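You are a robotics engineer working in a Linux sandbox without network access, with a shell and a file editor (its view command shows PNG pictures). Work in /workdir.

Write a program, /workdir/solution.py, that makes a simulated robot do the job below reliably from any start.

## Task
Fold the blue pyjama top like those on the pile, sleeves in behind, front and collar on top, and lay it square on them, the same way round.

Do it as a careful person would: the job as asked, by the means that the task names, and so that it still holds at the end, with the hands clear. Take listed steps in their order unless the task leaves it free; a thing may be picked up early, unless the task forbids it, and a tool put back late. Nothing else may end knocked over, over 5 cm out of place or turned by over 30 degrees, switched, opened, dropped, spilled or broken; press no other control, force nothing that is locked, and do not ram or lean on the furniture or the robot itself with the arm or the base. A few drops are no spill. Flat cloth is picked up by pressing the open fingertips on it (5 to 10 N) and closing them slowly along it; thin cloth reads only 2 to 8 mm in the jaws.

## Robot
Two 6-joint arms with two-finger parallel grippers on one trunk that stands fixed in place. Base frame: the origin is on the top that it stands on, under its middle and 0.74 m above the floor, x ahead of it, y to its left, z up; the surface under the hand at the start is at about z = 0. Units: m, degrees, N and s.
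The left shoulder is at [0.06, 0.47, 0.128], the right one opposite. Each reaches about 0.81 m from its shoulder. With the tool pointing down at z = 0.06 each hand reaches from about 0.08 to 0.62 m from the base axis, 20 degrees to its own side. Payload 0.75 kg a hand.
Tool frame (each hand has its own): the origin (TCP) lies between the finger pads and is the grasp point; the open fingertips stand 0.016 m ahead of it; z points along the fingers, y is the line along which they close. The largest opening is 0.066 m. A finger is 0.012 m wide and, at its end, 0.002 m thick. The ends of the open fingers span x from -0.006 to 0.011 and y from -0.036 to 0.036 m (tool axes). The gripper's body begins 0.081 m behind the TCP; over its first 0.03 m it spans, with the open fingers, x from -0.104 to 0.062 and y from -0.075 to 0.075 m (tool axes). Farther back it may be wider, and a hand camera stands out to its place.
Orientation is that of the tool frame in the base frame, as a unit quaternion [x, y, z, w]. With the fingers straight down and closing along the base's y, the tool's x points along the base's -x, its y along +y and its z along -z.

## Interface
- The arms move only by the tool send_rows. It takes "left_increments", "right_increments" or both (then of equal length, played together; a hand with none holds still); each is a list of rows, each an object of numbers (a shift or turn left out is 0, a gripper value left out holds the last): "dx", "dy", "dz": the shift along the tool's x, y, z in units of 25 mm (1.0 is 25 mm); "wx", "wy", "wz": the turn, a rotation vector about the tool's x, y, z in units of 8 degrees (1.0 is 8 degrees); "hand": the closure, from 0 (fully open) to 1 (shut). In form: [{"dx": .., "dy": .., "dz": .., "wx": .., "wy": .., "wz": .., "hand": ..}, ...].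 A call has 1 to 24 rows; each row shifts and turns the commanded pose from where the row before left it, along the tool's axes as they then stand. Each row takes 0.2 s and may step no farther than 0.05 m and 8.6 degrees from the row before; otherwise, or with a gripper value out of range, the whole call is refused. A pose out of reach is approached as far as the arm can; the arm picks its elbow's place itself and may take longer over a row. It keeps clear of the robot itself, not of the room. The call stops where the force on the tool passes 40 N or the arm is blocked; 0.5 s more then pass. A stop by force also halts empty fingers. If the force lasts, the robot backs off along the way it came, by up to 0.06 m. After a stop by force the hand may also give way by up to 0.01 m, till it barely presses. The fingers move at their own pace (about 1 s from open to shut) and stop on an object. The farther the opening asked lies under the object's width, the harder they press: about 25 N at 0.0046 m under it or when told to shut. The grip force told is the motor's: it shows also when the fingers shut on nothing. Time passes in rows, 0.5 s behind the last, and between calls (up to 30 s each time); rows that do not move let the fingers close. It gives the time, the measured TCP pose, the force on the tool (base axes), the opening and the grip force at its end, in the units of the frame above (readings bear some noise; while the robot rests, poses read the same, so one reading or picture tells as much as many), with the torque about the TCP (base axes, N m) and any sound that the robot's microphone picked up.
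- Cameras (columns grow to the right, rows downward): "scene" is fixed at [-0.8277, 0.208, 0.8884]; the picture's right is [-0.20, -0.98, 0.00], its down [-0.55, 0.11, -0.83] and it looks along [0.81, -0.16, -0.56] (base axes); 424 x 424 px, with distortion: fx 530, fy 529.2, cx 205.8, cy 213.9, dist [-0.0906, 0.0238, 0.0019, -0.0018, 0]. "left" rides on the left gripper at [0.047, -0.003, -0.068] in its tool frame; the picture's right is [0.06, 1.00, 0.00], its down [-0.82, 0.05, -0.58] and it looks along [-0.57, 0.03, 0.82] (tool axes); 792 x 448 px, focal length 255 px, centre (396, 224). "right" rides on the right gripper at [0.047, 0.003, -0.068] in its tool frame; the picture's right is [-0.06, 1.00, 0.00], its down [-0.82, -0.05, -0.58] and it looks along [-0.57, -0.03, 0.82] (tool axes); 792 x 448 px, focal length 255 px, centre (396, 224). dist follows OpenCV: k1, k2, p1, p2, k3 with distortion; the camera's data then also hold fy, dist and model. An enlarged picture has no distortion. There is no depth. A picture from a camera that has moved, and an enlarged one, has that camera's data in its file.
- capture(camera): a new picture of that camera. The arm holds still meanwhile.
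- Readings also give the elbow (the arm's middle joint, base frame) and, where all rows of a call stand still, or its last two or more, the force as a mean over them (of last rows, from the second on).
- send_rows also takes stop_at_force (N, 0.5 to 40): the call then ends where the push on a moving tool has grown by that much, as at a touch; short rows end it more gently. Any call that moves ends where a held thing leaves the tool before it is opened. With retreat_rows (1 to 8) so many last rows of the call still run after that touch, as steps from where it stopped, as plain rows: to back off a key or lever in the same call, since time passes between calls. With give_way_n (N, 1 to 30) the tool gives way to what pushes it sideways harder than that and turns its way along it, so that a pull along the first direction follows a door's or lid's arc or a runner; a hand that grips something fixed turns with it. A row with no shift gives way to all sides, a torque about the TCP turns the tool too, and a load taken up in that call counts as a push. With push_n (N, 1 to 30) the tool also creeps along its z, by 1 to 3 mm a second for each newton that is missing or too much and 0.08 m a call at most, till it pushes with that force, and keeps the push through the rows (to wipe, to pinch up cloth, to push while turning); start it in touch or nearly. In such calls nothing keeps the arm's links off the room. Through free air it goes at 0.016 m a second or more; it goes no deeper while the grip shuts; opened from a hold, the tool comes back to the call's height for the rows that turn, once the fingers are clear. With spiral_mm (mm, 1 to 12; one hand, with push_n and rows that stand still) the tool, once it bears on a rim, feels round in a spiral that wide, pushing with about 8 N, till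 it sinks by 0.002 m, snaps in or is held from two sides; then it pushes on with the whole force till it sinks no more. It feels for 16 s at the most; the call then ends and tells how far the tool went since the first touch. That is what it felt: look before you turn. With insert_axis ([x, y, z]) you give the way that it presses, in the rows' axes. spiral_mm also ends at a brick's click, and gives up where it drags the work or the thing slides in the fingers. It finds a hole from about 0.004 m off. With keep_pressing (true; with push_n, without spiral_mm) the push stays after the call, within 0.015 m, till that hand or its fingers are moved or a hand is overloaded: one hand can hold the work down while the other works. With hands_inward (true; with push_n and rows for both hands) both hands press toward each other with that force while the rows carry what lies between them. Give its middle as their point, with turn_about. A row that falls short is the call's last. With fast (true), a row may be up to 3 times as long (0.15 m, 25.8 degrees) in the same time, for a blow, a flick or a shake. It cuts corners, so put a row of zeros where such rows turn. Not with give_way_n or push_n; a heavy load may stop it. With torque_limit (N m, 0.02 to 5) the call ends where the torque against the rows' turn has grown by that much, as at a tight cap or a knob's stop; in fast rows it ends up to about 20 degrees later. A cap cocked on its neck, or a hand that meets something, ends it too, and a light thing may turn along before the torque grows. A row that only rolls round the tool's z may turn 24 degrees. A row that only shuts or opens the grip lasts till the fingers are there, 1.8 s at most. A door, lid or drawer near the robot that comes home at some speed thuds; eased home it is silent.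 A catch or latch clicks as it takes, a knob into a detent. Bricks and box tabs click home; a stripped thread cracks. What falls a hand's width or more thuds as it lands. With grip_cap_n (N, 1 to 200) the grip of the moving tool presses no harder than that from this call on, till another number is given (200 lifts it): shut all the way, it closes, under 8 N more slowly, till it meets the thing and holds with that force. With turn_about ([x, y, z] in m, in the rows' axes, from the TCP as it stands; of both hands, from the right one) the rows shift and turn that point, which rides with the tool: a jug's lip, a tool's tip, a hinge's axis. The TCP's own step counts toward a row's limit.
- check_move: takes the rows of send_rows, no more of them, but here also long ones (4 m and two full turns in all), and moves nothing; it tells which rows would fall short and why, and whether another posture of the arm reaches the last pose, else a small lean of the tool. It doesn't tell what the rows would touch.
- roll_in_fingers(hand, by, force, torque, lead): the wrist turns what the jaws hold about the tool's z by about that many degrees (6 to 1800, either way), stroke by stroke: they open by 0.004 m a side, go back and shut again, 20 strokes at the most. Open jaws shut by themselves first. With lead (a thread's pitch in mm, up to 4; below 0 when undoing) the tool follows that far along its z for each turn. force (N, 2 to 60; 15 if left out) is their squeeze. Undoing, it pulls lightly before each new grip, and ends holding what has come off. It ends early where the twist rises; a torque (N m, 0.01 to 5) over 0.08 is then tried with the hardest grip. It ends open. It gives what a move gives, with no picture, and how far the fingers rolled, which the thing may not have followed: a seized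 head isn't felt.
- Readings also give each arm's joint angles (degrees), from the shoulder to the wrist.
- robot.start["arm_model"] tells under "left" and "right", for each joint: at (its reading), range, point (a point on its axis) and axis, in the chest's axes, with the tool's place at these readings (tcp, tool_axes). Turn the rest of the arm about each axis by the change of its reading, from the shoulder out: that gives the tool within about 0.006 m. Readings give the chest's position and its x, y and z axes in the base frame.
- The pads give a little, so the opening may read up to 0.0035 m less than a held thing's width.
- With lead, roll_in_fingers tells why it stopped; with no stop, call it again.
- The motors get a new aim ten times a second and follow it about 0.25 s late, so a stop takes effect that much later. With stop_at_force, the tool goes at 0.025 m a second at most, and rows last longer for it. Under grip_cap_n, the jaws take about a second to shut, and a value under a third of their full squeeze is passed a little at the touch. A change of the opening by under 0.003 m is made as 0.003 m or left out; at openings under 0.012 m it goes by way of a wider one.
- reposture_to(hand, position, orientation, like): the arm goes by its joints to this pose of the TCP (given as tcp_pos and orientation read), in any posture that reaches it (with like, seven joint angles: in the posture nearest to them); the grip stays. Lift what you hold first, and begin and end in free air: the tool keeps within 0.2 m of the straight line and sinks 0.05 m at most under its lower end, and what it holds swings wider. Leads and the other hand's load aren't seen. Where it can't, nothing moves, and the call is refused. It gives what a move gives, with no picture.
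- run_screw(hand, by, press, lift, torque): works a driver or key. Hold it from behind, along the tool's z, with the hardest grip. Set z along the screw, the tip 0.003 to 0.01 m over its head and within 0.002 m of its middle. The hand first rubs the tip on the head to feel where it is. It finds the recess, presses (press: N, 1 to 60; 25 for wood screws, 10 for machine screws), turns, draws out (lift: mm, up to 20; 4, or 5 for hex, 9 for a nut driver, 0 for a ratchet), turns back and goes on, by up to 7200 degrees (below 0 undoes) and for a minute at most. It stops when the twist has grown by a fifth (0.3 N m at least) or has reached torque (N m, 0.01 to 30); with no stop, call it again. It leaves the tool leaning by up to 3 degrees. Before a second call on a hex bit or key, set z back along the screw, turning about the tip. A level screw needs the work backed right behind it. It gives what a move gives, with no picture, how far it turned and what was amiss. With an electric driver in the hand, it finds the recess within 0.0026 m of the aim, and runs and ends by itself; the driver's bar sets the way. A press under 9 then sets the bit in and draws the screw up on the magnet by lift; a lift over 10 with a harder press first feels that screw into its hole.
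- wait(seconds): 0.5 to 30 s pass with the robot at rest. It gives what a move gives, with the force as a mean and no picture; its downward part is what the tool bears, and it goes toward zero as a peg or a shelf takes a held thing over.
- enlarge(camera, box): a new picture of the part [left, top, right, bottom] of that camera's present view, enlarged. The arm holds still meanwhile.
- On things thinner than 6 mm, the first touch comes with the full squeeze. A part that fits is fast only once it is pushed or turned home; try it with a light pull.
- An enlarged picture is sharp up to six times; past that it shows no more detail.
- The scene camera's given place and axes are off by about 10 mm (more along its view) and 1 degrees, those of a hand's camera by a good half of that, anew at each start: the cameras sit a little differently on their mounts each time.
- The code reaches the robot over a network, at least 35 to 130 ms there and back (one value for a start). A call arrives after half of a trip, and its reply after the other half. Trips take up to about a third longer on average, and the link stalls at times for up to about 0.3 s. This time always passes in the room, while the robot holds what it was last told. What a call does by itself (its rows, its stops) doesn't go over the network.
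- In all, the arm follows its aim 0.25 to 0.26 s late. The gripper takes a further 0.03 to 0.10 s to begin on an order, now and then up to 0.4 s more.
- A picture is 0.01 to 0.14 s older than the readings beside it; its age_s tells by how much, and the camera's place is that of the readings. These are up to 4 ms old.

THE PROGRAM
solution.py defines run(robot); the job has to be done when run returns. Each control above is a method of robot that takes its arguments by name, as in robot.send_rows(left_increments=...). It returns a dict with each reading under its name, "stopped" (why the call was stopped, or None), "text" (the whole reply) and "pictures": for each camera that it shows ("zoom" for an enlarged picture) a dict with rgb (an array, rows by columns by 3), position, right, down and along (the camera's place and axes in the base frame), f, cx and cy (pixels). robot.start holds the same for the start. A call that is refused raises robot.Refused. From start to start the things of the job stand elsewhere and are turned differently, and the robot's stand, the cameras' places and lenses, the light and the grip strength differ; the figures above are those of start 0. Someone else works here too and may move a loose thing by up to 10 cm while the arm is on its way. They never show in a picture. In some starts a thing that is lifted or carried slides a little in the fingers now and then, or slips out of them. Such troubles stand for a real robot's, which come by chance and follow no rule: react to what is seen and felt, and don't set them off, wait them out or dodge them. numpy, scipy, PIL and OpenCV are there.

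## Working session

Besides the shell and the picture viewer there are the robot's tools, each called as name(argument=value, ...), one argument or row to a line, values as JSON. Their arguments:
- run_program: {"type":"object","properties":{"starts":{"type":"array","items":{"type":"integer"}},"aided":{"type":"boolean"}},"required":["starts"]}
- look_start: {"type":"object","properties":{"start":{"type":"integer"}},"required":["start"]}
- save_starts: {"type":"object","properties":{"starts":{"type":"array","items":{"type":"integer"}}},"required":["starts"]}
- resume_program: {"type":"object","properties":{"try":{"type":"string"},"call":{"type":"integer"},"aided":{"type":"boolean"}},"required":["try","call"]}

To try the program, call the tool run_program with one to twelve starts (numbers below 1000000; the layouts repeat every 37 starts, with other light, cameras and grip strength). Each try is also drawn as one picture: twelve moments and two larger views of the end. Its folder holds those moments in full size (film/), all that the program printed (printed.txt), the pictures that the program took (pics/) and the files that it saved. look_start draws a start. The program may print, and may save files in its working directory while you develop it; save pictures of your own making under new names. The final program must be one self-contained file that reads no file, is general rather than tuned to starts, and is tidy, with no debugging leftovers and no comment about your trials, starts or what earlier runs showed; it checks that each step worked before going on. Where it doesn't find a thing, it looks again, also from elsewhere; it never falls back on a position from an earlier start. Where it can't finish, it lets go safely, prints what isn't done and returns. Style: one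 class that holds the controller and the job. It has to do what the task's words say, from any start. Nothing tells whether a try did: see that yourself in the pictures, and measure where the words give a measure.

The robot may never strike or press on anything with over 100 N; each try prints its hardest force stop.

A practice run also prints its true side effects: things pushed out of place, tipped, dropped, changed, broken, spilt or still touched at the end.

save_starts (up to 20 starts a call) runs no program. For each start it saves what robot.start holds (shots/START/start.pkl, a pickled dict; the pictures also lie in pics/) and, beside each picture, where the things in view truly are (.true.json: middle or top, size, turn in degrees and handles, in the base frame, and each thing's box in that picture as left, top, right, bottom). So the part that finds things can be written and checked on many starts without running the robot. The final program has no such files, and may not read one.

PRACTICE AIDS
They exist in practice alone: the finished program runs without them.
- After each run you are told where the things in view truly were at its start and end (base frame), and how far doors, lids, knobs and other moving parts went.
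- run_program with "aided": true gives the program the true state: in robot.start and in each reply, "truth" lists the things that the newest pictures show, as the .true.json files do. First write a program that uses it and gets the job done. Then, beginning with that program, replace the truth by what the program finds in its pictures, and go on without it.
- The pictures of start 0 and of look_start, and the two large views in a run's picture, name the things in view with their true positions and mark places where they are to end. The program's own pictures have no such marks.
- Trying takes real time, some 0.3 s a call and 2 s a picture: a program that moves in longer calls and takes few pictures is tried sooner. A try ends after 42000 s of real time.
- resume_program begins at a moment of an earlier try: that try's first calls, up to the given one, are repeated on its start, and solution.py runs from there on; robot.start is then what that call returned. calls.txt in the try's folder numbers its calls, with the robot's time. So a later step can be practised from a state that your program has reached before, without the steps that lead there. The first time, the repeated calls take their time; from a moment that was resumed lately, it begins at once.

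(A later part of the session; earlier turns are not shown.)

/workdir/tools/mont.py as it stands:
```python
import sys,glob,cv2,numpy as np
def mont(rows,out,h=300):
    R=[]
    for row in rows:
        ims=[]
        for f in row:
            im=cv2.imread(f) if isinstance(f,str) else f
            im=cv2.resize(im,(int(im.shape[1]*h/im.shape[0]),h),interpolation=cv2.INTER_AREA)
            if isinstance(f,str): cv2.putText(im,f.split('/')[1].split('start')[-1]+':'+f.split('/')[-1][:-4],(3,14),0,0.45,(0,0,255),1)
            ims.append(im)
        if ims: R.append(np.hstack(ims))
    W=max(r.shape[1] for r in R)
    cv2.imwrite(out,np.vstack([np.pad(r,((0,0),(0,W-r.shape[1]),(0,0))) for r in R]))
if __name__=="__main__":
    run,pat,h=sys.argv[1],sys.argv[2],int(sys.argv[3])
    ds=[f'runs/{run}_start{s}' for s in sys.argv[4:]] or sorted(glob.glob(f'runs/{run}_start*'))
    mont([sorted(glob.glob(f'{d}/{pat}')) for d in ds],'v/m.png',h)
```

View /workdir/v/m.png

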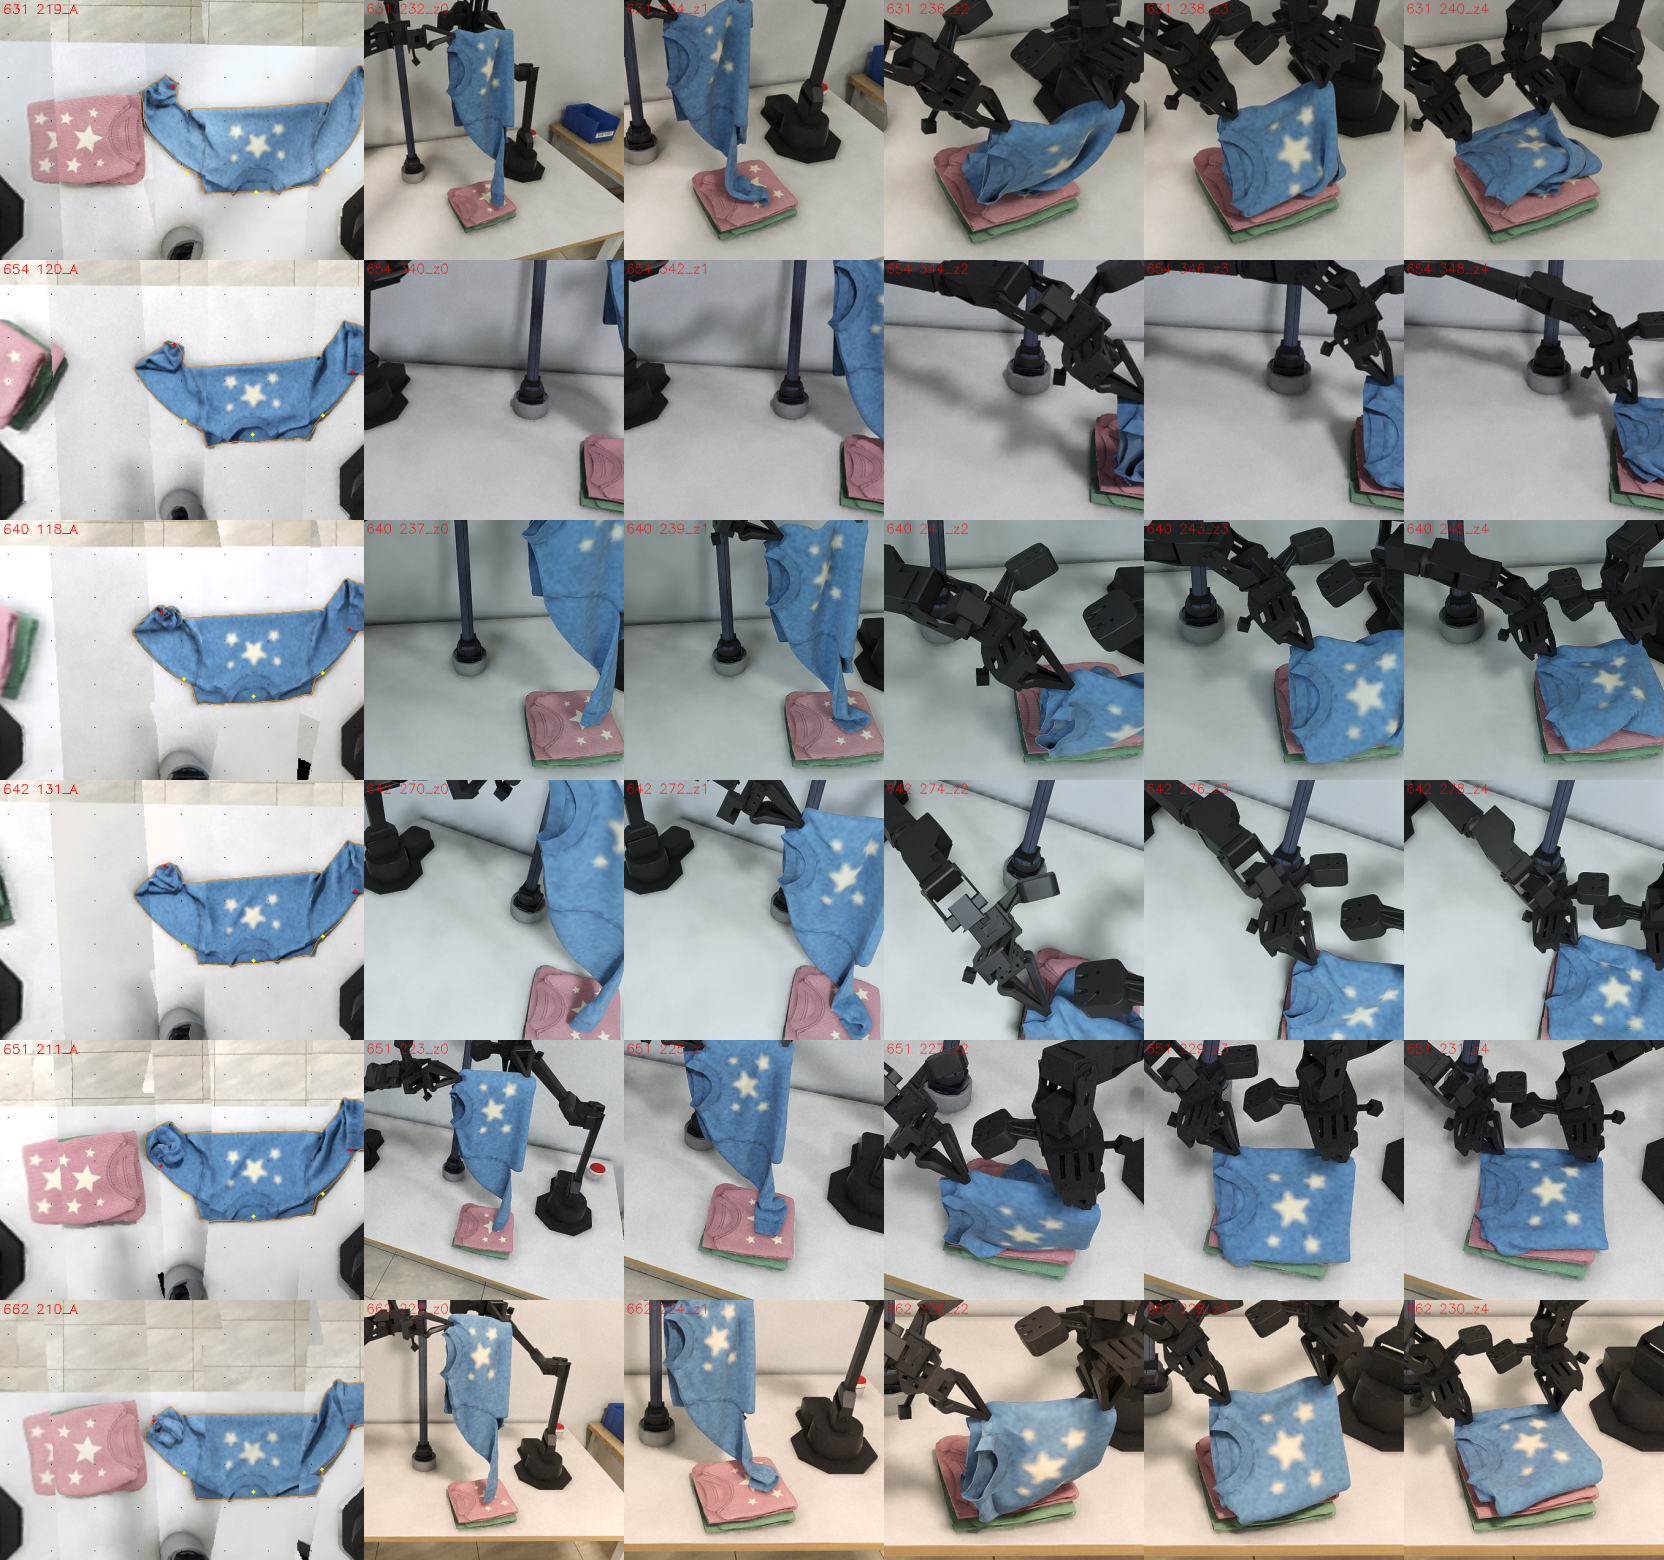

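```bash
cd /workdir && python tools/pk.py 043 'z0' 470 m 631 640 651 662 629 639 647 653 664 641; for s in 631 654 640 629 639 647 642 651 662 653 664 641; do echo "== $s"; grep -E "^TOP" runs/043_start$s/log.txt | tail -1; grep -E "press #|^\[pinch|in pile|^\[z[0-4]" runs/043_start$s/log.txt | tail -13 | cut -c1-200 | grep -vE "^\[z[134]" | head -6; done
```

```text
== 631
TOP {'origin': [0.332, -0.172], 'axes': [[-0.999, 0.05], [-0.05, -0.999]], 'length': 0.196, 'star': 0.089}
[pinch True] #208 t=259.2 wall=1095 | l [ 0.237 -0.085  0.024] e[ 4. -0. -1.] F[2.0, -2.1, 7.6] g3.6 | r [ 0.24  -0.261  0.019] e[-0.  1.  2.] F[1.8, 2.9, 8.5] g6.5
      press #228 45 {'left': 7.6, 'right': 6.8}
[pinch True] #228 t=296.9 wall=1485 | l [ 0.306 -0.073  0.022] e[ 3. -0. -1.] F[1.8, -1.6, 8.6] g7.6 | r [ 0.156 -0.081  0.022] e[-0.  1.  4.] F[-0.9, -1.5, 10.3] g6.8
[z0] #232 t=306.0 wall=1761 | l [0.232 0.219 0.585] e[-4.  2. -1.] F[0.7, 1.2, -1.5] g6.5 | r [0.257 0.072 0.583] e[-2.  6. -2.] F[1.7, 1.0, 3.5] g5.8
      in pile: hands [[9, -19], [2, 130]] cuffs/shoulders/neck [[-93, -26], [-22, -55], [26, 90], [-14, 79], [7, 120]] z [76, 272, 530, 335, 499]
      in pile: hands [[72, 1], [64, 146]] cuffs/shoulders/neck [[-81, -8], [43, -10], [100, 106], [65, 100], [72, 148]] z [55, 138, 385, 196, 359]
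== 654
TOP {'origin': [0.374, -0.122], 'axes': [[-0.995, -0.1], [0.1, -0.995]], 'length': 0.204, 'star': 0.089}
[pinch True] #317 t=402.5 wall=2854 | l [ 0.294 -0.022  0.02 ] e[ 0. -1. -0.] F[-0.3, 1.6, 6.5] g6.0 | r [ 0.275 -0.205  0.021] e[ 4. -4.  2.] F[1.5, 0.8, 7.2] g4.8
      press #336 45 {'left': 6.9, 'right': 7.6}
[pinch True] #336 t=435.2 wall=2997 | l [ 0.365 -0.021  0.019] e[ 1. -3. -2.] F[0.2, -0.9, 9.0] g6.9 | r [ 0.214 -0.003  0.021] e[-1. -1.  4.] F[-0.9, -3.9, 10.0] g7.6
[z0] #340 t=443.8 wall=3099 | l [0.201 0.261 0.585] e[-10.   3.  -3.] F[0.4, -3.2, 1.0] g6.2 | r [0.214 0.112 0.578] e[-5.  8. -6.] F[-4.0, -7.8, -6.6] g4.1
      in pile: hands [[25, -29], [12, 120]] cuffs/shoulders/neck [[-65, -31], [1, -36], [31, 98], [-10, 89], [-11, 119]] z [66, 263, 543, 339, 506]
      in pile: hands [[84, -10], [78, 145]] cuffs/shoulders/neck [[-58, -22], [60, -19], [91, 121], [47, 116], [59, 154]] z [58, 136, 406, 207, 373]
== 640
TOP {'origin': [0.362, -0.162], 'axes': [[-0.999, 0.053], [-0.053, -0.999]], 'length': 0.204, 'star': 0.088}
[pinch True] #107 t=115.2 wall=755 | l [ 0.25  -0.076  0.024] e[-0. -0. -1.] F[-0.9, 4.3, 8.0] g7.1 | r [ 0.262 -0.253  0.02 ] e[1. 1. 2.] F[1.5, -0.1, 7.6] g5.3
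      press #233 45 {'left': 6.1, 'right': 7.6}
[pinch True] #233 t=283.9 wall=1303 | l [ 0.335 -0.063  0.022] e[ 1. -1. -1.] F[1.9, -6.1, 8.9] g6.1 | r [ 0.188 -0.071  0.022] e[1. 1. 4.] F[0.7, -1.1, 10.4] g7.6
[z0] #237 t=292.8 wall=1533 | l [0.222 0.253 0.592] e[-7. -2.  5.] F[1.1, 1.6, -5.0] g4.2 | r [0.237 0.108 0.583] e[-3.  5. -0.] F[-3.9, -8.2, -6.2] g4.4
      in pile: hands [[24, -22], [12, 123]] cuffs/shoulders/neck [[-54, -6], [-9, -66], [35, 95], [-7, 92], [-11, 117]] z [81, 277, 561, 350, 514]
      in pile: hands [[86, -5], [76, 138]] cuffs/shoulders/neck [[-22, 2], [37, -32], [95, 112], [62, 92], [63, 140]] z [59, 146, 404, 202, 363]
== 629
TOP {'origin': [0.29, 0.169], 'axes': [[1.0, -0.022], [0.022, 1.0]], 'length': 0.194, 'star': 0.092}
[pinch True] #199 t=214.5 wall=853 | l [0.386 0.255 0.021] e[-2. -0.  1.] F[-0.9, 0.2, 7.2] g6.9 | r [0.384 0.079 0.022] e[-3.  2. -2.] F[3.7, 7.6, 7.4] g3.9
      press #219 45 {'left': 5.9, 'right': 4.5}
[pinch True] #219 t=251.4 wall=1202 | l [0.462 0.073 0.021] e[ 2. -0. -2.] F[-4.2, 5.0, 6.7] g5.9 | r [0.308 0.069 0.022] e[4. 0. 4.] F[-0.3, -0.3, 9.7] g4.5
[z0] #223 t=260.4 wall=1463 | l [ 0.267 -0.083  0.579] e[-1. -8. -5.] F[-2.5, 10.7, -6.9] g3.4 | r [ 0.284 -0.24   0.588] e[ 1. -6. -1.] F[2.1, 3.9, 8.1] g3.9
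      in pile: hands [[2, 122], [2, -35]] cuffs/shoulders/neck [[-50, -1], [15, -43], [21, 99], [14, 115], [20, 137]] z [56, 277, 566, 331, 502]
      in pile: hands [[67, 143], [70, -17]] cuffs/shoulders/neck [[-50, -6], [68, -25], [90, 122], [77, 129], [83, 157]] z [58, 143, 427, 201, 370]
== 639
TOP {'origin': [0.304, 0.167], 'axes': [[1.0, -0.012], [0.012, 1.0]], 'length': 0.2, 'star': 0.091}
[pinch True] #200 t=221.9 wall=766 | l [0.401 0.252 0.02 ] e[-5. -3.  0.] F[-0.3, -1.6, 7.7] g2.3 | r [0.405 0.073 0.024] e[-4.  1. -1.] F[6.5, 10.1, 7.8] g4.0
      press #220 45 {'left': 5.9, 'right': 4.6}
[pinch True] #220 t=263.5 wall=1235 | l [0.472 0.07  0.02 ] e[ 1. -0. -2.] F[-3.6, 2.5, 10.0] g5.9 | r [0.318 0.068 0.024] e[2. 2. 3.] F[-3.7, -6.8, 9.2] g4.6
[z0] #224 t=272.9 wall=1539 | l [ 0.26  -0.079  0.575] e[-4. -4. -9.] F[-1.0, 9.0, -6.9] g4.6 | r [ 0.281 -0.237  0.583] e[ 3. -4. -6.] F[1.9, 3.1, 6.5] g4.0
      in pile: hands [[-10, 127], [-5, -33]] cuffs/shoulders/neck [[-53, 26], [18, -51], [28, 104], [23, 136], [30, 144]] z [56, 278, 566, 337, 510]
      in pile: hands [[56, 144], [63, -14]] cuffs/shoulders/neck [[-53, 21], [67, -30], [96, 127], [75, 148], [89, 168]] z [58, 140, 421, 200, 371]
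== 647
TOP {'origin': [0.272, 0.174], 'axes': [[1.0, -0.025], [0.025, 1.0]], 'length': 0.196, 'star': 0.092}
[pinch True] #211 t=242.7 wall=1041 | l [0.372 0.262 0.017] e[-2. -1.  1.] F[-1.8, -0.2, 6.6] g7.2 | r [0.373 0.082 0.023] e[-1.  1. -2.] F[-0.8, 1.7, 5.6] g3.0
      press #231 45 {'left': 7.0, 'right': 4.4}
[pinch True] #231 t=278.2 wall=1496 | l [0.443 0.079 0.018] e[ 0.  1. -2.] F[-2.3, 2.6, 8.3] g7.0 | r [0.288 0.075 0.024] e[4. 3. 3.] F[-0.6, -0.4, 9.0] g4.4
[z0] #235 t=287.7 wall=1798 | l [ 0.258 -0.074  0.575] e[ -2.  -8. -10.] F[-1.8, 8.9, -8.2] g4.2 | r [ 0.278 -0.23   0.586] e[ 3. -5. -3.] F[3.0, 3.0, 8.0] g3.6
      in pile: hands [[-7, 128], [0, -30]] cuffs/shoulders/neck [[-51, 10], [12, -37], [18, 101], [12, 129], [22, 136]] z [55, 277, 554, 336, 507]
      in pile: hands [[58, 151], [68, -7]] cuffs/shoulders/neck [[-51, 6], [66, -8], [90, 126], [68, 154], [86, 161]] z [57, 140, 418, 209, 380]
== 642
TOP {'origin': [0.356, -0.156], 'axes': [[-0.996, 0.085], [-0.085, -0.996]], 'length': 0.2, 'star': 0.092}
[pinch True] #120 t=123.0 wall=779 | l [ 0.241 -0.074  0.022] e[ 2.  1. -1.] F[3.7, -6.1, 7.2] g3.8 | r [ 0.253 -0.252  0.019] e[1. 0. 2.] F[1.5, -0.1, 7.9] g6.1
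      press #266 45 {'left': 7.1, 'right': 7.5}
[pinch True] #266 t=311.8 wall=1324 | l [ 0.326 -0.058  0.02 ] e[ 2.  1. -1.] F[-1.9, 2.3, 9.6] g7.1 | r [ 0.177 -0.071  0.021] e[1. 0. 4.] F[0.6, -3.4, 10.3] g7.5
[z0] #270 t=320.8 wall=1608 | l [0.215 0.24  0.588] e[-8. -2.  1.] F[0.6, -1.5, -2.9] g6.4 | r [0.27  0.096 0.583] e[-2.  2. -0.] F[-5.5, -7.2, -4.8] g3.1
      in pile: hands [[17, -24], [7, 130]] cuffs/shoulders/neck [[-66, 6], [-30, -44], [31, 106], [-13, 104], [-2, 129]] z [79, 282, 544, 355, 521]
      in pile: hands [[78, -8], [69, 149]] cuffs/shoulders/neck [[-49, -19], [47, -10], [97, 121], [55, 118], [67, 152]] z [57, 149, 408, 213, 379]
== 651
TOP {'origin': [0.366, -0.167], 'axes': [[-1.0, 0.022], [-0.022, -1.0]], 'length': 0.204, 'star': 0.088}
[pinch True] #200 t=218.4 wall=856 | l [ 0.261 -0.078  0.023] e[ 1. -2. -0.] F[-1.4, 6.9, 6.5] g3.4 | r [ 0.263 -0.254  0.021] e[-2. -0.  2.] F[-1.4, -1.2, 6.8] g3.7
      press #219 45 {'left': 6.2, 'right': 4.5}
[pinch True] #219 t=250.0 wall=1204 | l [ 0.344 -0.067  0.021] e[ 5.  3. -0.] F[-3.5, 8.5, 9.0] g6.2 | r [ 0.194 -0.07   0.022] e[-0. -2.  3.] F[-0.4, -1.6, 9.8] g4.5
[z0] #223 t=258.5 wall=1462 | l [0.226 0.225 0.583] e[-9.  2. -3.] F[0.8, -1.6, 3.0] g4.8 | r [0.269 0.081 0.577] e[-0.  6. -6.] F[-3.2, -4.8, -4.8] g4.2
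      in pile: hands [[19, -27], [3, 122]] cuffs/shoulders/neck [[-43, -30], [39, 11], [8, 90], [-19, 91], [-4, 123]] z [74, 281, 542, 343, 508]
      in pile: hands [[79, -8], [64, 142]] cuffs/shoulders/neck [[-53, -21], [115, 19], [82, 113], [57, 99], [59, 148]] z [59, 149, 400, 198, 360]
== 662
TOP {'origin': [0.316, -0.162], 'axes': [[-1.0, 0.01], [-0.01, -1.0]], 'length': 0.196, 'star': 0.089}
[pinch True] #199 t=233.0 wall=1026 | l [ 0.221 -0.072  0.025] e[ 1. -2.  0.] F[2.9, -7.5, 6.9] g3.1 | r [ 0.223 -0.257  0.021] e[ 5. -2.  3.] F[0.7, -0.3, 8.8] g3.6
      press #218 45 {'left': 3.8, 'right': 6.0}
[pinch True] #218 t=266.3 wall=1452 | l [ 0.298 -0.065  0.023] e[ 1. -2. -2.] F[1.7, -6.0, 8.2] g3.8 | r [ 0.145 -0.062  0.022] e[ 1. -2.  5.] F[-0.1, -1.6, 10.1] g6.0
[z0] #222 t=275.3 wall=1727 | l [0.207 0.22  0.584] e[-7.  0. -3.] F[0.0, -7.0, 7.0] g3.4 | r [0.245 0.075 0.585] e[-6.  5.  1.] F[2.0, 1.4, 3.7] g4.1
      in pile: hands [[27, -30], [20, 121]] cuffs/shoulders/neck [[-68, 8], [-3, -45], [39, 103], [-10, 107], [-15, 127]] z [77, 298, 555, 350, 518]
      in pile: hands [[88, -11], [80, 141]] cuffs/shoulders/neck [[-45, -23], [66, -17], [101, 123], [67, 112], [69, 149]] z [56, 166, 408, 201, 367]
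== 653
TOP {'origin': [0.292, 0.164], 'axes': [[1.0, 0.0], [0.0, 1.0]], 'length': 0.196, 'star': 0.09}
[pinch True] #195 t=218.6 wall=806 | l [0.391 0.248 0.019] e[-3. -0.  1.] F[-3.2, 1.5, 7.0] g2.3 | r [0.388 0.07  0.021] e[-4.  2. -1.] F[5.2, 8.2, 7.0] g2.3
      press #215 45 {'left': 4.3, 'right': 6.6}
[pinch True] #215 t=259.7 wall=1276 | l [0.461 0.064 0.019] e[ 0.  2. -1.] F[-5.5, 4.8, 5.1] g4.3 | r [0.307 0.068 0.022] e[3. 1. 5.] F[-2.0, -4.7, 9.5] g6.6
[z0] #219 t=268.5 wall=1517 | l [ 0.26  -0.078  0.58 ] e[-5. -4. -4.] F[-0.8, 3.5, -2.8] g3.9 | r [ 0.275 -0.238  0.585] e[ 5. -5. -4.] F[2.1, 3.7, 7.7] g4.7
      in pile: hands [[-8, 127], [4, -33]] cuffs/shoulders/neck [[-46, 12], [23, -32], [28, 100], [16, 128], [19, 137]] z [56, 274, 556, 343, 516]
      in pile: hands [[57, 147], [72, -13]] cuffs/shoulders/neck [[-46, 8], [77, -15], [91, 121], [72, 137], [74, 160]] z [57, 138, 411, 206, 378]
== 664
TOP {'origin': [0.302, 0.162], 'axes': [[1.0, -0.012], [0.012, 1.0]], 'length': 0.198, 'star': 0.09}
[pinch True] #181 t=195.3 wall=824 | l [0.404 0.249 0.02 ] e[-2. -2.  0.] F[-0.2, -0.5, 7.4] g2.3 | r [0.405 0.068 0.021] e[ 0.  0. -1.] F[-1.1, -2.2, 7.1] g3.6
      press #201 45 {'left': 4.6, 'right': 4.7}
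[pinch True] #201 t=227.9 wall=1085 | l [0.469 0.065 0.019] e[-1. -2. -2.] F[0.6, -1.6, 10.9] g4.6 | r [0.317 0.063 0.021] e[2. 4. 2.] F[-3.7, -10.0, 7.8] g4.7
[z0] #205 t=236.6 wall=1324 | l [ 0.27  -0.093  0.575] e[-3. -7. -9.] F[-2.0, 9.0, -5.7] g4.0 | r [ 0.273 -0.248  0.587] e[-1. -5. -2.] F[3.9, 2.9, 9.8] g4.4
      in pile: hands [[-4, 118], [-1, -37]] cuffs/shoulders/neck [[-37, -55], [29, -54], [19, 95], [13, 106], [20, 128]] z [56, 284, 577, 327, 497]
      in pile: hands [[61, 138], [69, -17]] cuffs/shoulders/neck [[-33, -61], [76, -20], [89, 123], [66, 128], [76, 154]] z [58, 142, 438, 198, 367]
== 641
TOP {'origin': [0.304, 0.159], 'axes': [[1.0, -0.025], [0.025, 1.0]], 'length': 0.194, 'star': 0.09}
[pinch True] #212 t=240.8 wall=931 | l [0.399 0.245 0.021] e[-0. -0.  1.] F[0.6, 0.2, 1.9] g3.2 | r [0.402 0.069 0.024] e[-0.  0.  1.] F[-2.4, -3.6, 0.0] g4.0
      press #232 45 {'left': 4.5, 'right': 6.5}
[pinch True] #232 t=275.6 wall=1361 | l [0.47  0.062 0.02 ] e[-1.  1. -2.] F[-3.7, 3.4, 7.7] g4.5 | r [0.319 0.059 0.022] e[3. 5. 4.] F[-1.4, -2.8, 9.9] g6.5
[z0] #236 t=285.4 wall=1636 | l [ 0.231 -0.076  0.575] e[-6. -2. -9.] F[-0.9, 4.8, -3.1] g4.0 | r [ 0.273 -0.233  0.586] e[ 1. -3. -3.] F[3.0, 2.4, 8.2] g3.7
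      in pile: hands [[-9, 132], [-2, -30]] cuffs/shoulders/neck [[-53, 23], [23, -39], [17, 111], [15, 131], [24, 149]] z [56, 277, 574, 328, 499]
      in pile: hands [[56, 151], [68, -8]] cuffs/shoulders/neck [[-52, 18], [81, -14], [88, 133], [70, 149], [76, 175]] z [58, 139, 436, 200, 371]
```

View /workdir/v/m.png

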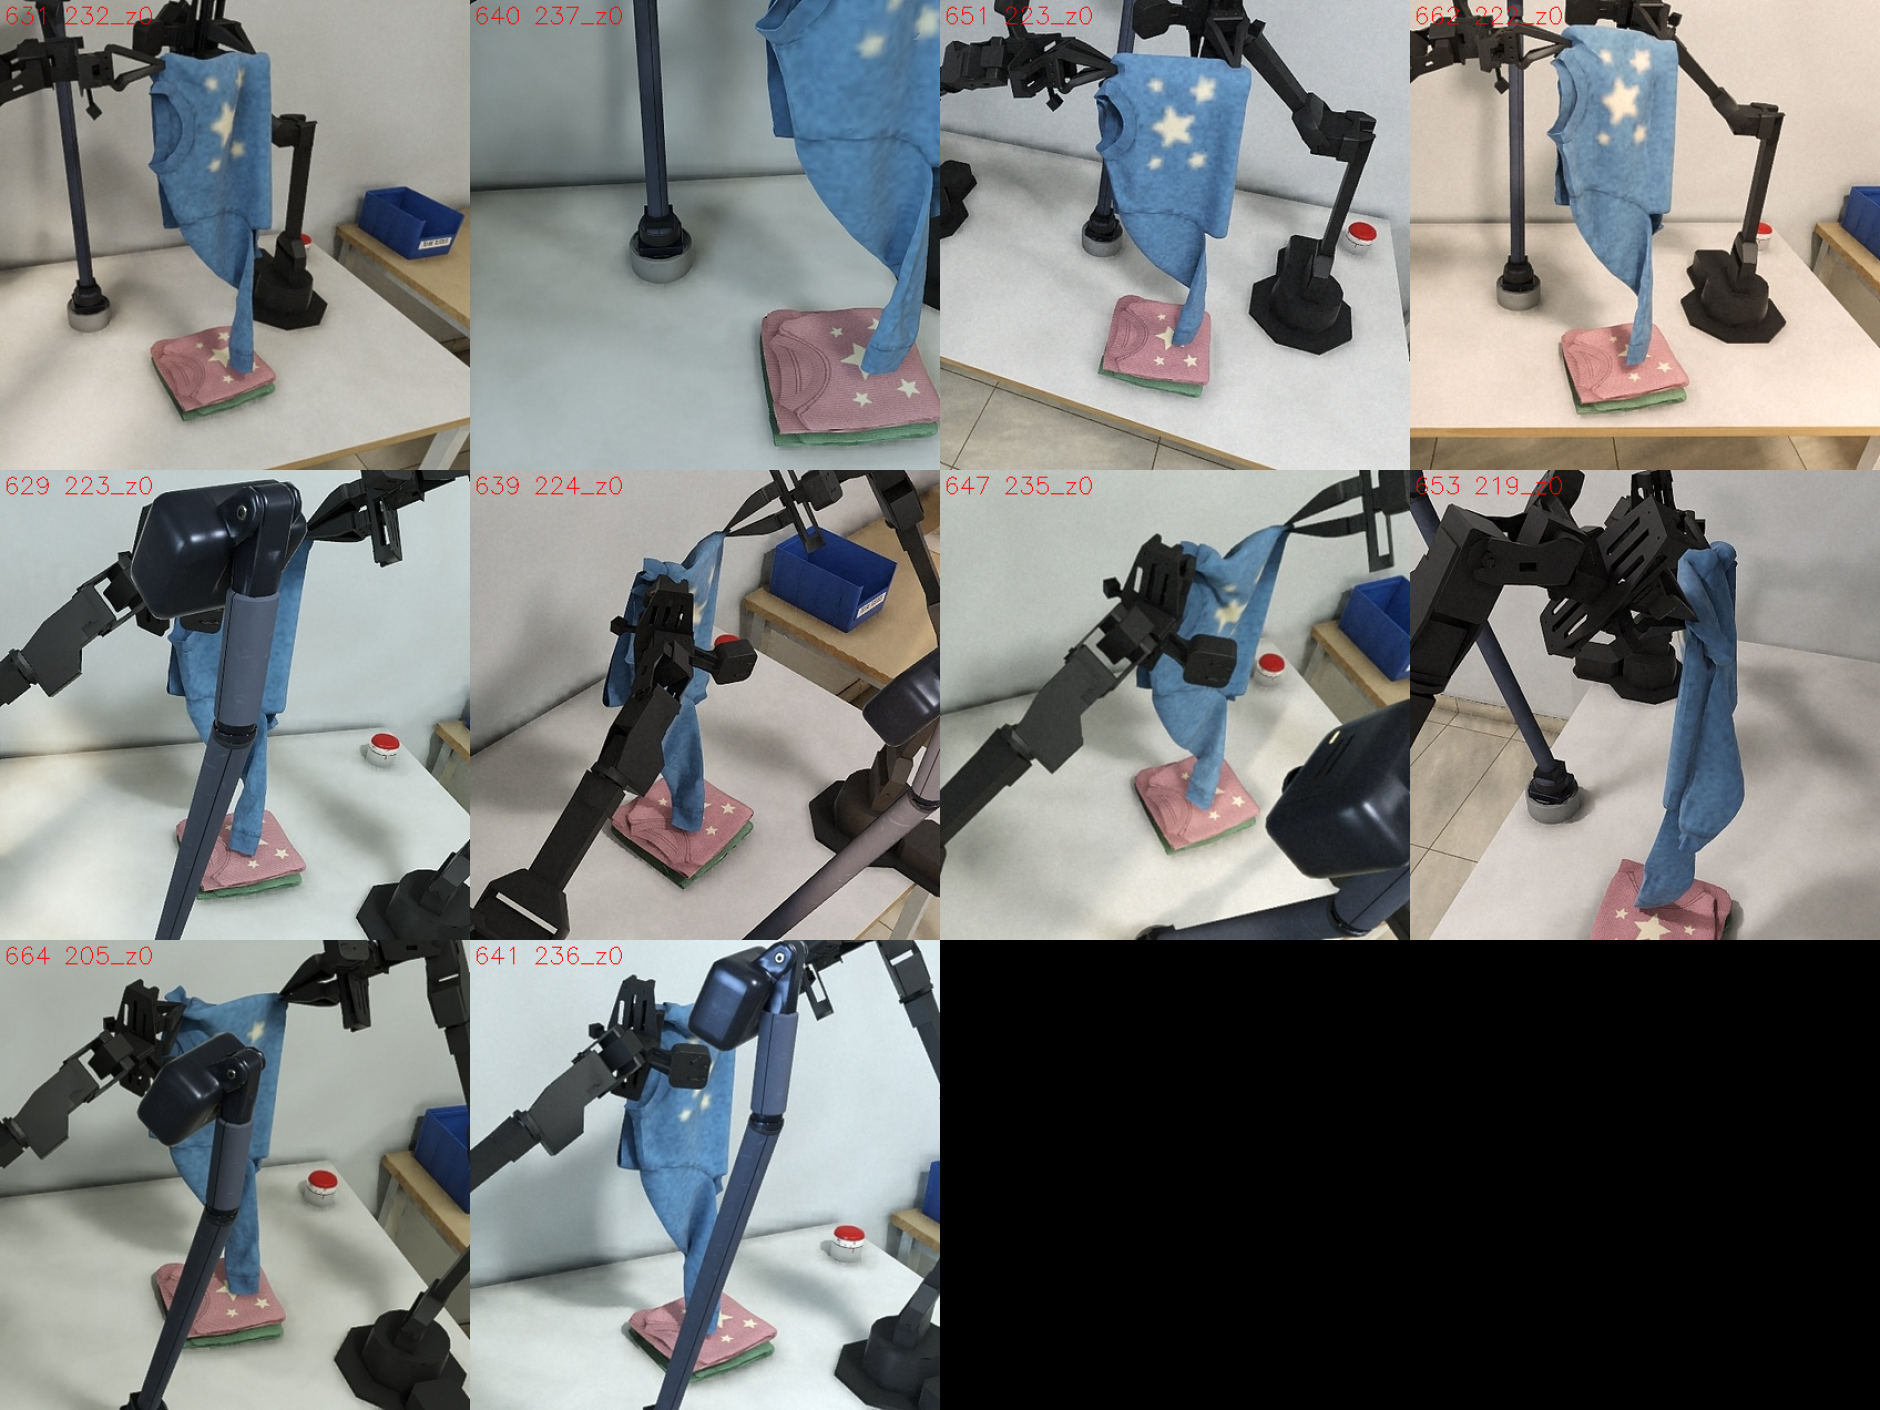

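```bash
cd /workdir && grep -n -i -E "span|taut|flare" src_0*/c3_fold.py src_0*/a_head.py src/e1[4-9].py src/e2*.py | grep -v HALF_SPAN | grep -v "wrist\|np.where((span\|arccos\|spans" | cut -c1-220; for s in 631 647 651; do echo == $s; grep "carry" runs/043_start$s/log.txt | tail -19 | cut -c1-200; done
```

```text
src_017/c3_fold.py:22:        start, span = heading(toward), ends[inner] - ends[OTHER[inner]]
src_017/c3_fold.py:35:                centre = middle + (on + ends[inner] - span / 2 - top["length"] / 2) * direction(angle)
src_017/c3_fold.py:37:                half = at(direction(angle) * np.sqrt((span + LINE_PULL) ** 2 - tilt ** 2), -tilt) / 2
src_022/c3_fold.py:21:        span, off_middle = ends[inner] - ends[outer], (ends[inner] + ends[outer] - top["length"]) / 2
src_022/c3_fold.py:36:                half = at(np.sqrt(span ** 2 - tilt ** 2 - skew ** 2) * ahead - skew * out, -tilt) / 2
src_024/c3_fold.py:21:        span, off_middle = ends[inner] - ends[outer], (ends[inner] + ends[outer] - top["length"]) / 2
src_024/c3_fold.py:37:                half = at(np.sqrt(span ** 2 - tilt ** 2 - skew ** 2) * ahead - skew * out, -tilt) / 2
src_024/c3_fold.py:38:                flare = FLARE * (z > 0.2)
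src_024/c3_fold.py:40:                                                     outer: (centre - half, angle, leans[outer] - flare, 4.0)}, last)
src_025/c3_fold.py:21:        span, off_middle = ends[inner] - ends[outer], (ends[inner] + ends[outer] - top["length"]) / 2
src_025/c3_fold.py:37:                half = at(np.sqrt(span ** 2 - tilt ** 2 - skew ** 2) * ahead - skew * out, -tilt) / 2
src_027/c3_fold.py:21:        span, off_middle = ends[inner] - ends[outer], (ends[inner] + ends[outer] - top["length"]) / 2
src_027/c3_fold.py:37:                half = at(np.sqrt(span ** 2 - tilt ** 2 - skew ** 2) * ahead - skew * out, -tilt) / 2
src_028/c3_fold.py:21:        span, off_middle = ends[inner] - ends[outer], (ends[inner] + ends[outer] - top["length"]) / 2
src_028/c3_fold.py:37:                half = at(np.sqrt(span ** 2 - tilt ** 2 - skew ** 2) * ahead - skew * out, -tilt) / 2
src_041/c3_fold.py:21:        span, off_middle = ends[inner] - ends[outer], (ends[inner] + ends[outer] - top["length"]) / 2
src_041/c3_fold.py:37:                half = at(np.sqrt(span ** 2 - tilt ** 2 - skew ** 2) * ahead - skew * out, -tilt) / 2
src_022/a_head.py:46:# The blue top: half its span when it is held out by the cuffs, and how far its collar lies beyond the big star.
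src_024/a_head.py:46:# The blue top: half its span when it is held out by the cuffs, and how far its collar lies beyond the big star.
src_024/a_head.py:69:SIDE_LEAN, FLARE = 35, 10
src_025/a_head.py:46:# The blue top: half its span when it is held out by the cuffs, and how far its collar lies beyond the big star.
src_027/a_head.py:49:# The blue top: half its span when it is held out by the cuffs, and how far its collar lies beyond the big star.
src_028/a_head.py:49:# The blue top: half its span when it is held out by the cuffs, and how far its collar lies beyond the big star.
src_041/a_head.py:49:# The blue top: half its span when it is held out by the cuffs, and how far its collar lies beyond the big star.
src/e17.py:1:VARS = [dict(FLARE=0), dict(FLARE=12), dict(FLARE=25)]
== 631
      carry l [ 0.309 -0.073  0.08 ] lean -15/-15 cant   5 q [  70.   48.   43.  -13.   80. -105.] r [ 0.163 -0.08   0.08 ] lean  35/ 35 cant   0 q [ 92.  13. 108. -39.  65. 109.]
      carry l [ 0.31  -0.054  0.2  ] lean -15/-15 cant  15 q [  68.   34.   47.   -9.   81. -107.] r [ 0.164 -0.061  0.2  ] lean  35/ 35 cant   0 q [ 92.   9.  89. -35.  83.  94.]
      carry l [0.276 0.025 0.28 ] lean -15/-15 cant  10 q [ 71.  25.  45. -16. 102. -86.] r [ 0.145 -0.04   0.28 ] lean  35/ 35 cant  -0 q [ 93.   4.  81. -32.  81.  68.]
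      carry l [0.257 0.086 0.36 ] lean -15/-15 cant  20 q [ 74.  15.  46. -25. 109. -64.] r [ 0.163 -0.025  0.36 ] lean  35/ 35 cant   0 q [ 86.   3.  67. -20.  82.  34.]
      carry l [0.245 0.139 0.44 ] lean -10/-15 cant  40 q [ 82.   8.  45. -46. 114. -41.] r [ 0.214 -0.003  0.44 ] lean  45/ 35 cant  -0 q [69.  7. 48.  6. 80. -7.]
      carry l [0.263 0.181 0.54 ] lean   3/-15 cant  65 q [ 87.   4.  43. -72. 107. -44.] r [0.28  0.036 0.54 ] lean  68/ 35 cant -47 q [ 59.  12.  39.  25.  56. -30.]
      carry l [0.244 0.219 0.585] lean -10/-15 cant  80 q [ 92.   5.  43. -95. 111. -43.] r [0.261 0.074 0.585] lean  76/ 35 cant -110 q [ 63.  13.  44.  39.  34. -37.]
      carry l [0.234 0.218 0.55 ] lean  -5/-15 cant  70 q [ 93.   1.  49. -84. 114. -38.] r [0.251 0.073 0.55 ] lean  90/ 35 cant 179 q [ 57.  16.  44.  59.  48. -48.]
      carry l [0.181 0.191 0.46 ] lean   2/-15 cant  56 q [100.  -5.  66. -64. 117. -25.] r [0.198 0.047 0.46 ] lean  60/ 35 cant  -0 q [ 65.  11.  49.  30.  68. -29.]
      carry l [0.236 0.194 0.383] lean -10/-15 cant  35 q [ 79.  -0.  66. -40. 117. -19.] r [0.248 0.048 0.378] lean  45/ 35 cant   0 q [ 61.  19.  44.  25.  78. -32.]
      carry l [0.256 0.2   0.355] lean -10/-15 cant  20 q [ 67.   1.  65. -24. 116. -25.] r [0.266 0.055 0.345] lean  40/ 35 cant  -5 q [ 62.  22.  45.  19.  78. -35.]
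      carry l [0.279 0.262 0.34 ] lean -15/-15 cant  15 q [ 57.  -4.  74. -22. 116. -33.] r [0.286 0.118 0.32 ] lean  50/ 35 cant -10 q [ 63.  28.  45.  23.  61. -41.]
      carry l [0.296 0.269 0.322] lean -15/-15 cant  10 q [ 51.  -3.  76. -18. 114. -37.] r [0.303 0.125 0.302] lean  50/ 35 cant -10 q [ 61.  31.  44.  24.  60. -43.]
      carry l [0.39  0.273 0.262] lean -15/-15 cant   5 q [ 38.  10.  71. -15. 106. -48.] r [0.382 0.128 0.252] lean  50/ 35 cant -20 q [ 56.  37.  44.  25.  52. -57.]
      carry l [0.354 0.269 0.25 ] lean -15/-15 cant  -0 q [ 40.   7.  77. -11. 107. -45.] r [0.35  0.124 0.24 ] lean  45/ 35 cant -15 q [ 59.  35.  46.  21.  56. -49.]
      carry l [0.275 0.269 0.222] lean -15/-15 cant  -0 q [ 49.  -4.  96.  -9. 101. -35.] r [0.284 0.123 0.215] lean  40/ 35 cant  -5 q [ 64.  33.  53.  20.  59. -39.]
      carry l [0.206 0.271 0.162] lean -15/-15 cant  -0 q [ 59. -11. 114.  -6.  90. -24.] r [0.225 0.126 0.159] lean  35/ 35 cant   0 q [ 69.  32.  62.  19.  56. -34.]
      carry l [0.174 0.268 0.11 ] lean -15/-15 cant  -0 q [ 65. -10. 124.  -5.  80. -17.] r [0.195 0.124 0.11 ] lean  35/ 35 cant   0 q [ 73.  31.  73.  19.  45. -34.]
      carry l [0.167 0.267 0.092] lean -15/-15 cant  -0 q [ 66.  -8. 126.  -5.  76. -16.] r [0.188 0.123 0.092] lean  35/ 35 cant   0 q [ 73.  32.  76.  20.  42. -35.]
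== 647
      carry l [0.441 0.078 0.08 ] lean  10/ 10 cant   5 q [  42.   47.   44.   10.   93. -137.] r [0.293 0.074 0.08 ] lean  35/ 35 cant   0 q [ 78.  46.  53. -35.  75.  84.]
      carry l [0.436 0.059 0.2  ] lean   5/ 10 cant  20 q [  41.   36.   42.   18.   91. -137.] r [0.288 0.055 0.2  ] lean  35/ 35 cant   5 q [ 78.  35.  50. -33.  83.  78.]
      carry l [0.442 0.038 0.28 ] lean   0/ 10 cant  30 q [  45.   28.   44.   10.   80. -109.] r [ 0.307 -0.025  0.28 ] lean  35/ 35 cant  -0 q [ 71.  12.  70. -25.  74.  48.]
      carry l [0.409 0.024 0.36 ] lean  10/ 10 cant  40 q [ 50.  20.  45.   5.  74. -85.] r [ 0.311 -0.087  0.36 ] lean  35/ 35 cant   0 q [60. -0. 70. -7. 76. 11.]
      carry l [0.345 0.004 0.44 ] lean  30/ 10 cant  45 q [ 61.  14.  43.  -7.  71. -56.] r [ 0.311 -0.14   0.44 ] lean  35/ 35 cant  -0 q [ 44.   2.  49.  18.  97. -25.]
      carry l [ 0.247 -0.034  0.54 ] lean  55/ 10 cant  60 q [ 79.  11.  40. -28.  61. -42.] r [ 0.26  -0.182  0.54 ] lean  40/ 35 cant -30 q [ 48.  -6.  42.  12.  97. -52.]
      carry l [ 0.265 -0.072  0.585] lean  59/ 10 cant  97 q [ 78.  15.  40. -41.  38. -61.] r [ 0.279 -0.22   0.585] lean  40/ 35 cant -50 q [ 44. -13.  45.   8.  88. -67.]
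      carry l [ 0.275 -0.071  0.55 ] lean  54/ 10 cant  83 q [ 78.  17.  40. -43.  47. -52.] r [ 0.289 -0.219  0.55 ] lean  40/ 35 cant -35 q [ 36.  -8.  43.  19.  97. -61.]
      carry l [ 0.328 -0.046  0.46 ] lean  40/ 10 cant  60 q [ 73.  18.  43. -37.  61. -35.] r [ 0.342 -0.194  0.46 ] lean  35/ 35 cant -15 q [ 32.   1.  47.  25. 101. -57.]
      carry l [ 0.279 -0.047  0.378] lean  30/ 10 cant  40 q [ 78.  21.  44. -30.  77. -22.] r [ 0.287 -0.195  0.383] lean  35/ 35 cant  -5 q [ 35. -12.  79.  28.  90. -56.]
      carry l [ 0.26  -0.053  0.345] lean  30/ 10 cant  25 q [ 75.  22.  43. -16.  80. -19.] r [ 0.267 -0.201  0.355] lean  35/ 35 cant  -0 q [ 35. -15.  87.  30.  89. -56.]
      carry l [ 0.239 -0.116  0.32 ] lean  40/ 10 cant  20 q [ 76.  27.  44. -10.  67. -16.] r [ 0.243 -0.263  0.34 ] lean  35/ 35 cant  -0 q [ 24. -25.  99.  33.  93. -65.]
      carry l [ 0.225 -0.123  0.302] lean  40/ 10 cant  10 q [ 75.  28.  44.  -1.  67. -13.] r [ 0.214 -0.27   0.322] lean  35/ 35 cant  -0 q [ 26. -31. 107.  32.  91. -65.]
      carry l [ 0.151 -0.128  0.252] lean  30/ 10 cant  10 q [84. 32. 43. -9. 75. -3.] r [ 0.104 -0.268  0.262] lean  35/ 35 cant  -0 q [ 57. -50. 128.  22.  75. -39.]
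      carry l [ 0.182 -0.124  0.24 ] lean  30/ 10 cant   5 q [79. 32. 45. -1. 73. -7.] r [ 0.14  -0.266  0.25 ] lean  35/ 35 cant  -0 q [ 43. -46. 128.  28.  76. -54.]
      carry l [ 0.244 -0.121  0.215] lean  30/ 10 cant   5 q [ 72.  34.  46.   2.  70. -14.] r [ 0.235 -0.27   0.222] lean  35/ 35 cant  -0 q [ 24. -29. 125.  34.  75. -78.]
      carry l [ 0.299 -0.125  0.159] lean  30/ 10 cant   5 q [ 67.  40.  47.   5.  64. -21.] r [ 0.315 -0.273  0.162] lean  35/ 35 cant  -0 q [ 16. -12. 122.  38.  68. -93.]
      carry l [ 0.329 -0.124  0.11 ] lean  25/ 10 cant  10 q [ 66.  46.  43.  -1.  64. -21.] r [ 0.347 -0.271  0.11 ] lean  35/ 35 cant  -0 q [  15.   -2.  122.   41.   60. -101.]
      carry l [ 0.336 -0.123  0.092] lean  25/ 10 cant  10 q [ 65.  47.  45.  -0.  61. -22.] r [ 0.354 -0.271  0.092] lean  35/ 35 cant  -0 q [  15.    1.  122.   42.   58. -104.]
== 651
      carry l [ 0.346 -0.067  0.08 ] lean -20/-17 cant   5 q [  68.   48.   43.  -17.   77. -108.] r [ 0.201 -0.07   0.08 ] lean  35/ 35 cant   5 q [ 87.  13. 108. -42.  58. 110.]
      carry l [ 0.345 -0.049  0.2  ] lean -20/-17 cant  15 q [  66.   35.   46.  -13.   78. -110.] r [ 0.201 -0.052  0.2  ] lean  35/ 35 cant  -0 q [ 87.  12.  86. -35.  81.  91.]
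      carry l [0.302 0.033 0.28 ] lean -15/-17 cant  10 q [ 67.  26.  44. -16. 101. -90.] r [ 0.172 -0.031  0.28 ] lean  35/ 35 cant   0 q [ 89.   5.  79. -31.  80.  64.]
      carry l [0.275 0.095 0.36 ] lean -15/-17 cant  20 q [ 71.  14.  47. -25. 108. -65.] r [ 0.184 -0.017  0.36 ] lean  35/ 35 cant  -0 q [ 82.   5.  64. -18.  81.  29.]
      carry l [0.253 0.148 0.44 ] lean -10/-17 cant  40 q [ 80.   8.  45. -46. 115. -40.] r [0.23  0.005 0.44 ] lean  45/ 35 cant  -5 q [ 68.  11.  44.   6.  81. -13.]
      carry l [0.265 0.189 0.54 ] lean   3/-17 cant  65 q [ 87.   5.  41. -74. 110. -44.] r [0.291 0.047 0.54 ] lean  71/ 35 cant -57 q [ 56.  14.  41.  37.  53. -40.]
      carry l [0.243 0.226 0.585] lean -10/-17 cant  80 q [ 92.   7.  41. -98. 113. -44.] r [0.269 0.083 0.585] lean  74/ 35 cant -128 q [ 60.  16.  44.  58.  33. -53.]
      carry l [0.233 0.224 0.55 ] lean  -5/-17 cant  70 q [ 93.   3.  47. -86. 117. -38.] r [0.26  0.081 0.55 ] lean  74/ 35 cant -71 q [ 62.  17.  39.  35.  45. -38.]
      carry l [0.182 0.194 0.46 ] lean   6/-17 cant  55 q [100.  -6.  67. -63. 116. -22.] r [0.209 0.051 0.46 ] lean  60/ 35 cant  -5 q [ 63.  14.  44.  32.  70. -37.]
      carry l [0.237 0.2   0.383] lean -10/-17 cant  40 q [ 81.  -1.  69. -45. 117. -14.] r [0.259 0.057 0.378] lean  45/ 35 cant -10 q [ 62.  20.  44.  21.  75. -41.]
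      carry l [0.257 0.208 0.355] lean -10/-17 cant  25 q [ 69.  -1.  69. -29. 115. -20.] r [0.276 0.064 0.345] lean  45/ 35 cant  -5 q [ 59.  23.  45.  26.  74. -42.]
      carry l [0.275 0.271 0.34 ] lean -15/-17 cant  15 q [ 56.  -5.  76. -22. 117. -30.] r [0.291 0.129 0.32 ] lean  55/ 35 cant -10 q [ 60.  30.  44.  32.  59. -50.]
      carry l [0.291 0.28  0.322] lean -15/-17 cant  10 q [ 50.  -4.  77. -17. 115. -34.] r [0.308 0.137 0.302] lean  50/ 35 cant -20 q [ 62.  32.  43.  21.  56. -52.]
      carry l [0.385 0.29  0.262] lean -15/-17 cant   5 q [ 37.   8.  74. -14. 106. -45.] r [0.386 0.145 0.252] lean  50/ 35 cant -30 q [ 57.  39.  42.  24.  47. -66.]
      carry l [0.349 0.283 0.25 ] lean -15/-17 cant   0 q [ 39.   5.  80. -10. 107. -43.] r [0.356 0.139 0.24 ] lean  45/ 35 cant -25 q [ 60.  36.  46.  18.  50. -57.]
      carry l [0.27  0.277 0.222] lean -15/-17 cant   0 q [ 48.  -6.  98.  -8. 101. -32.] r [0.289 0.134 0.215] lean  40/ 35 cant -10 q [ 64.  35.  49.  19.  59. -44.]
      carry l [0.202 0.275 0.162] lean -15/-17 cant   0 q [ 59. -11. 115.  -5.  90. -20.] r [0.23  0.133 0.159] lean  35/ 35 cant  -5 q [ 70.  33.  60.  17.  55. -38.]
      carry l [0.17 0.27 0.11] lean -15/-17 cant   0 q [ 65. -10. 124.  -4.  80. -14.] r [0.201 0.128 0.11 ] lean  35/ 35 cant  -0 q [ 71.  33.  69.  22.  48. -40.]
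      carry l [0.163 0.269 0.092] lean -15/-17 cant   0 q [ 66.  -9. 127.  -4.  77. -12.] r [0.194 0.127 0.092] lean  35/ 35 cant  -0 q [ 72.  34.  72.  23.  45. -41.]
```

```bash
cd /workdir && grep -n "LINE_PULL" src_017/*.py src/e1*.py | cut -c1-200; cat src/e22.py; cat queue.txt; ls runs/043_start631/k* runs/043_start647/k* runs/043_start639/k* runs/043_start654/k*; sed -n 215,242p runs/043_start631/calls.txt | cut -c1-150
```

```text
src_017/a_head.py:54:LINE_PULL, LINE_OPENINGS, LINE_ENDS = 0.0, (0.045, 0.052, 0.06), (0.018, 0.08)
src_017/c3_fold.py:37:                half = at(direction(angle) * np.sqrt((span + LINE_PULL) ** 2 - tilt ** 2), -tilt) / 2
FROM = "028"
def experiment(f):
    f.tag = "A"; toward = -f.side
    top = measure_top(f.cloth, f.mosaic, np.array([toward, 0.0])); print(top)
    move = Folder.move
    def stepwise(s, *goals, **k):
        if len(goals) >= 3:
            for i, g in enumerate(goals):
                move(s, g, **k); s.scene(f"a{i}", at(top["origin"] + [0.12, 0], 0.03), 0.2)
                if i == 0:
                    for h in SIDES: s.save("h" + h, s.look(h)["rgb"])
            return True
        return move(s, *goals, **k)
    DevFolder.move = stepwise
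    f.align(top); f.scene("a9", at(top["origin"] + [0.12, 0], 0.03), 0.2); f.see_top(toward)
runs/043_start631/k071_58.0.pkl
runs/043_start631/k182_207.1.pkl
runs/043_start631/k204_246.6.pkl
runs/043_start631/k219_271.1.pkl
runs/043_start631/k243_322.2.pkl
runs/043_start631/k263_345.6.pkl
runs/043_start631/k276_360.7.pkl
runs/043_start631/k289_375.1.pkl
runs/043_start631/k302_389.8.pkl
runs/043_start639/k083_68.6.pkl
runs/043_start639/k173_178.8.pkl
runs/043_start639/k196_214.0.pkl
runs/043_start639/k211_237.9.pkl
runs/043_start639/k235_288.9.pkl
runs/043_start639/k255_310.1.pkl
runs/043_start647/k083_70.1.pkl
runs/043_start647/k185_193.6.pkl
runs/043_start647/k207_230.8.pkl
runs/043_start647/k222_254.3.pkl
runs/043_start647/k246_305.5.pkl
runs/043_start647/k266_326.5.pkl
runs/043_start647/k279_340.5.pkl
runs/043_start647/k292_355.3.pkl
runs/043_start654/k071_56.4.pkl
runs/043_start654/k082_67.0.pkl
runs/043_start654/k105_103.8.pkl
runs/043_start654/k120_123.7.pkl
runs/043_start654/k222_255.0.pkl
runs/043_start654/k230_261.1.pkl
runs/043_start654/k252_300.1.pkl
runs/043_start654/k260_306.0.pkl
runs/043_start654/k283_344.8.pkl
runs/043_start654/k291_351.2.pkl
runs/043_start654/k313_390.6.pkl
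runs/043_start654/k328_414.2.pkl
runs/043_start654/k351_459.5.pkl
runs/043_start654/k371_482.7.pkl
215 268.4 s capture
216 269.9 s send_rows
217 271.1 s wait
218 271.2 s capture
219 271.4 s capture
220 273.9 s send_rows
221 275.0 s wait
222 275.1 s capture
223 275.2 s enlarge
224 284.0 s send_rows
225 287.2 s send_rows
226 288.4 s send_rows
227 289.3 s send_rows
228 296.9 s send_rows
229 301.5 s send_rows
230 304.4 s send_rows
231 306.0 s wait
232 306.1 s enlarge
233 308.4 s send_rows
234 308.5 s enlarge
235 313.2 s send_rows
236 313.5 s enlarge
237 315.4 s send_rows
238 315.5 s enlarge
239 317.9 s send_rows
240 318.1 s enlarge
241 319.3 s send_rows
242 321.0 s send_rows
```

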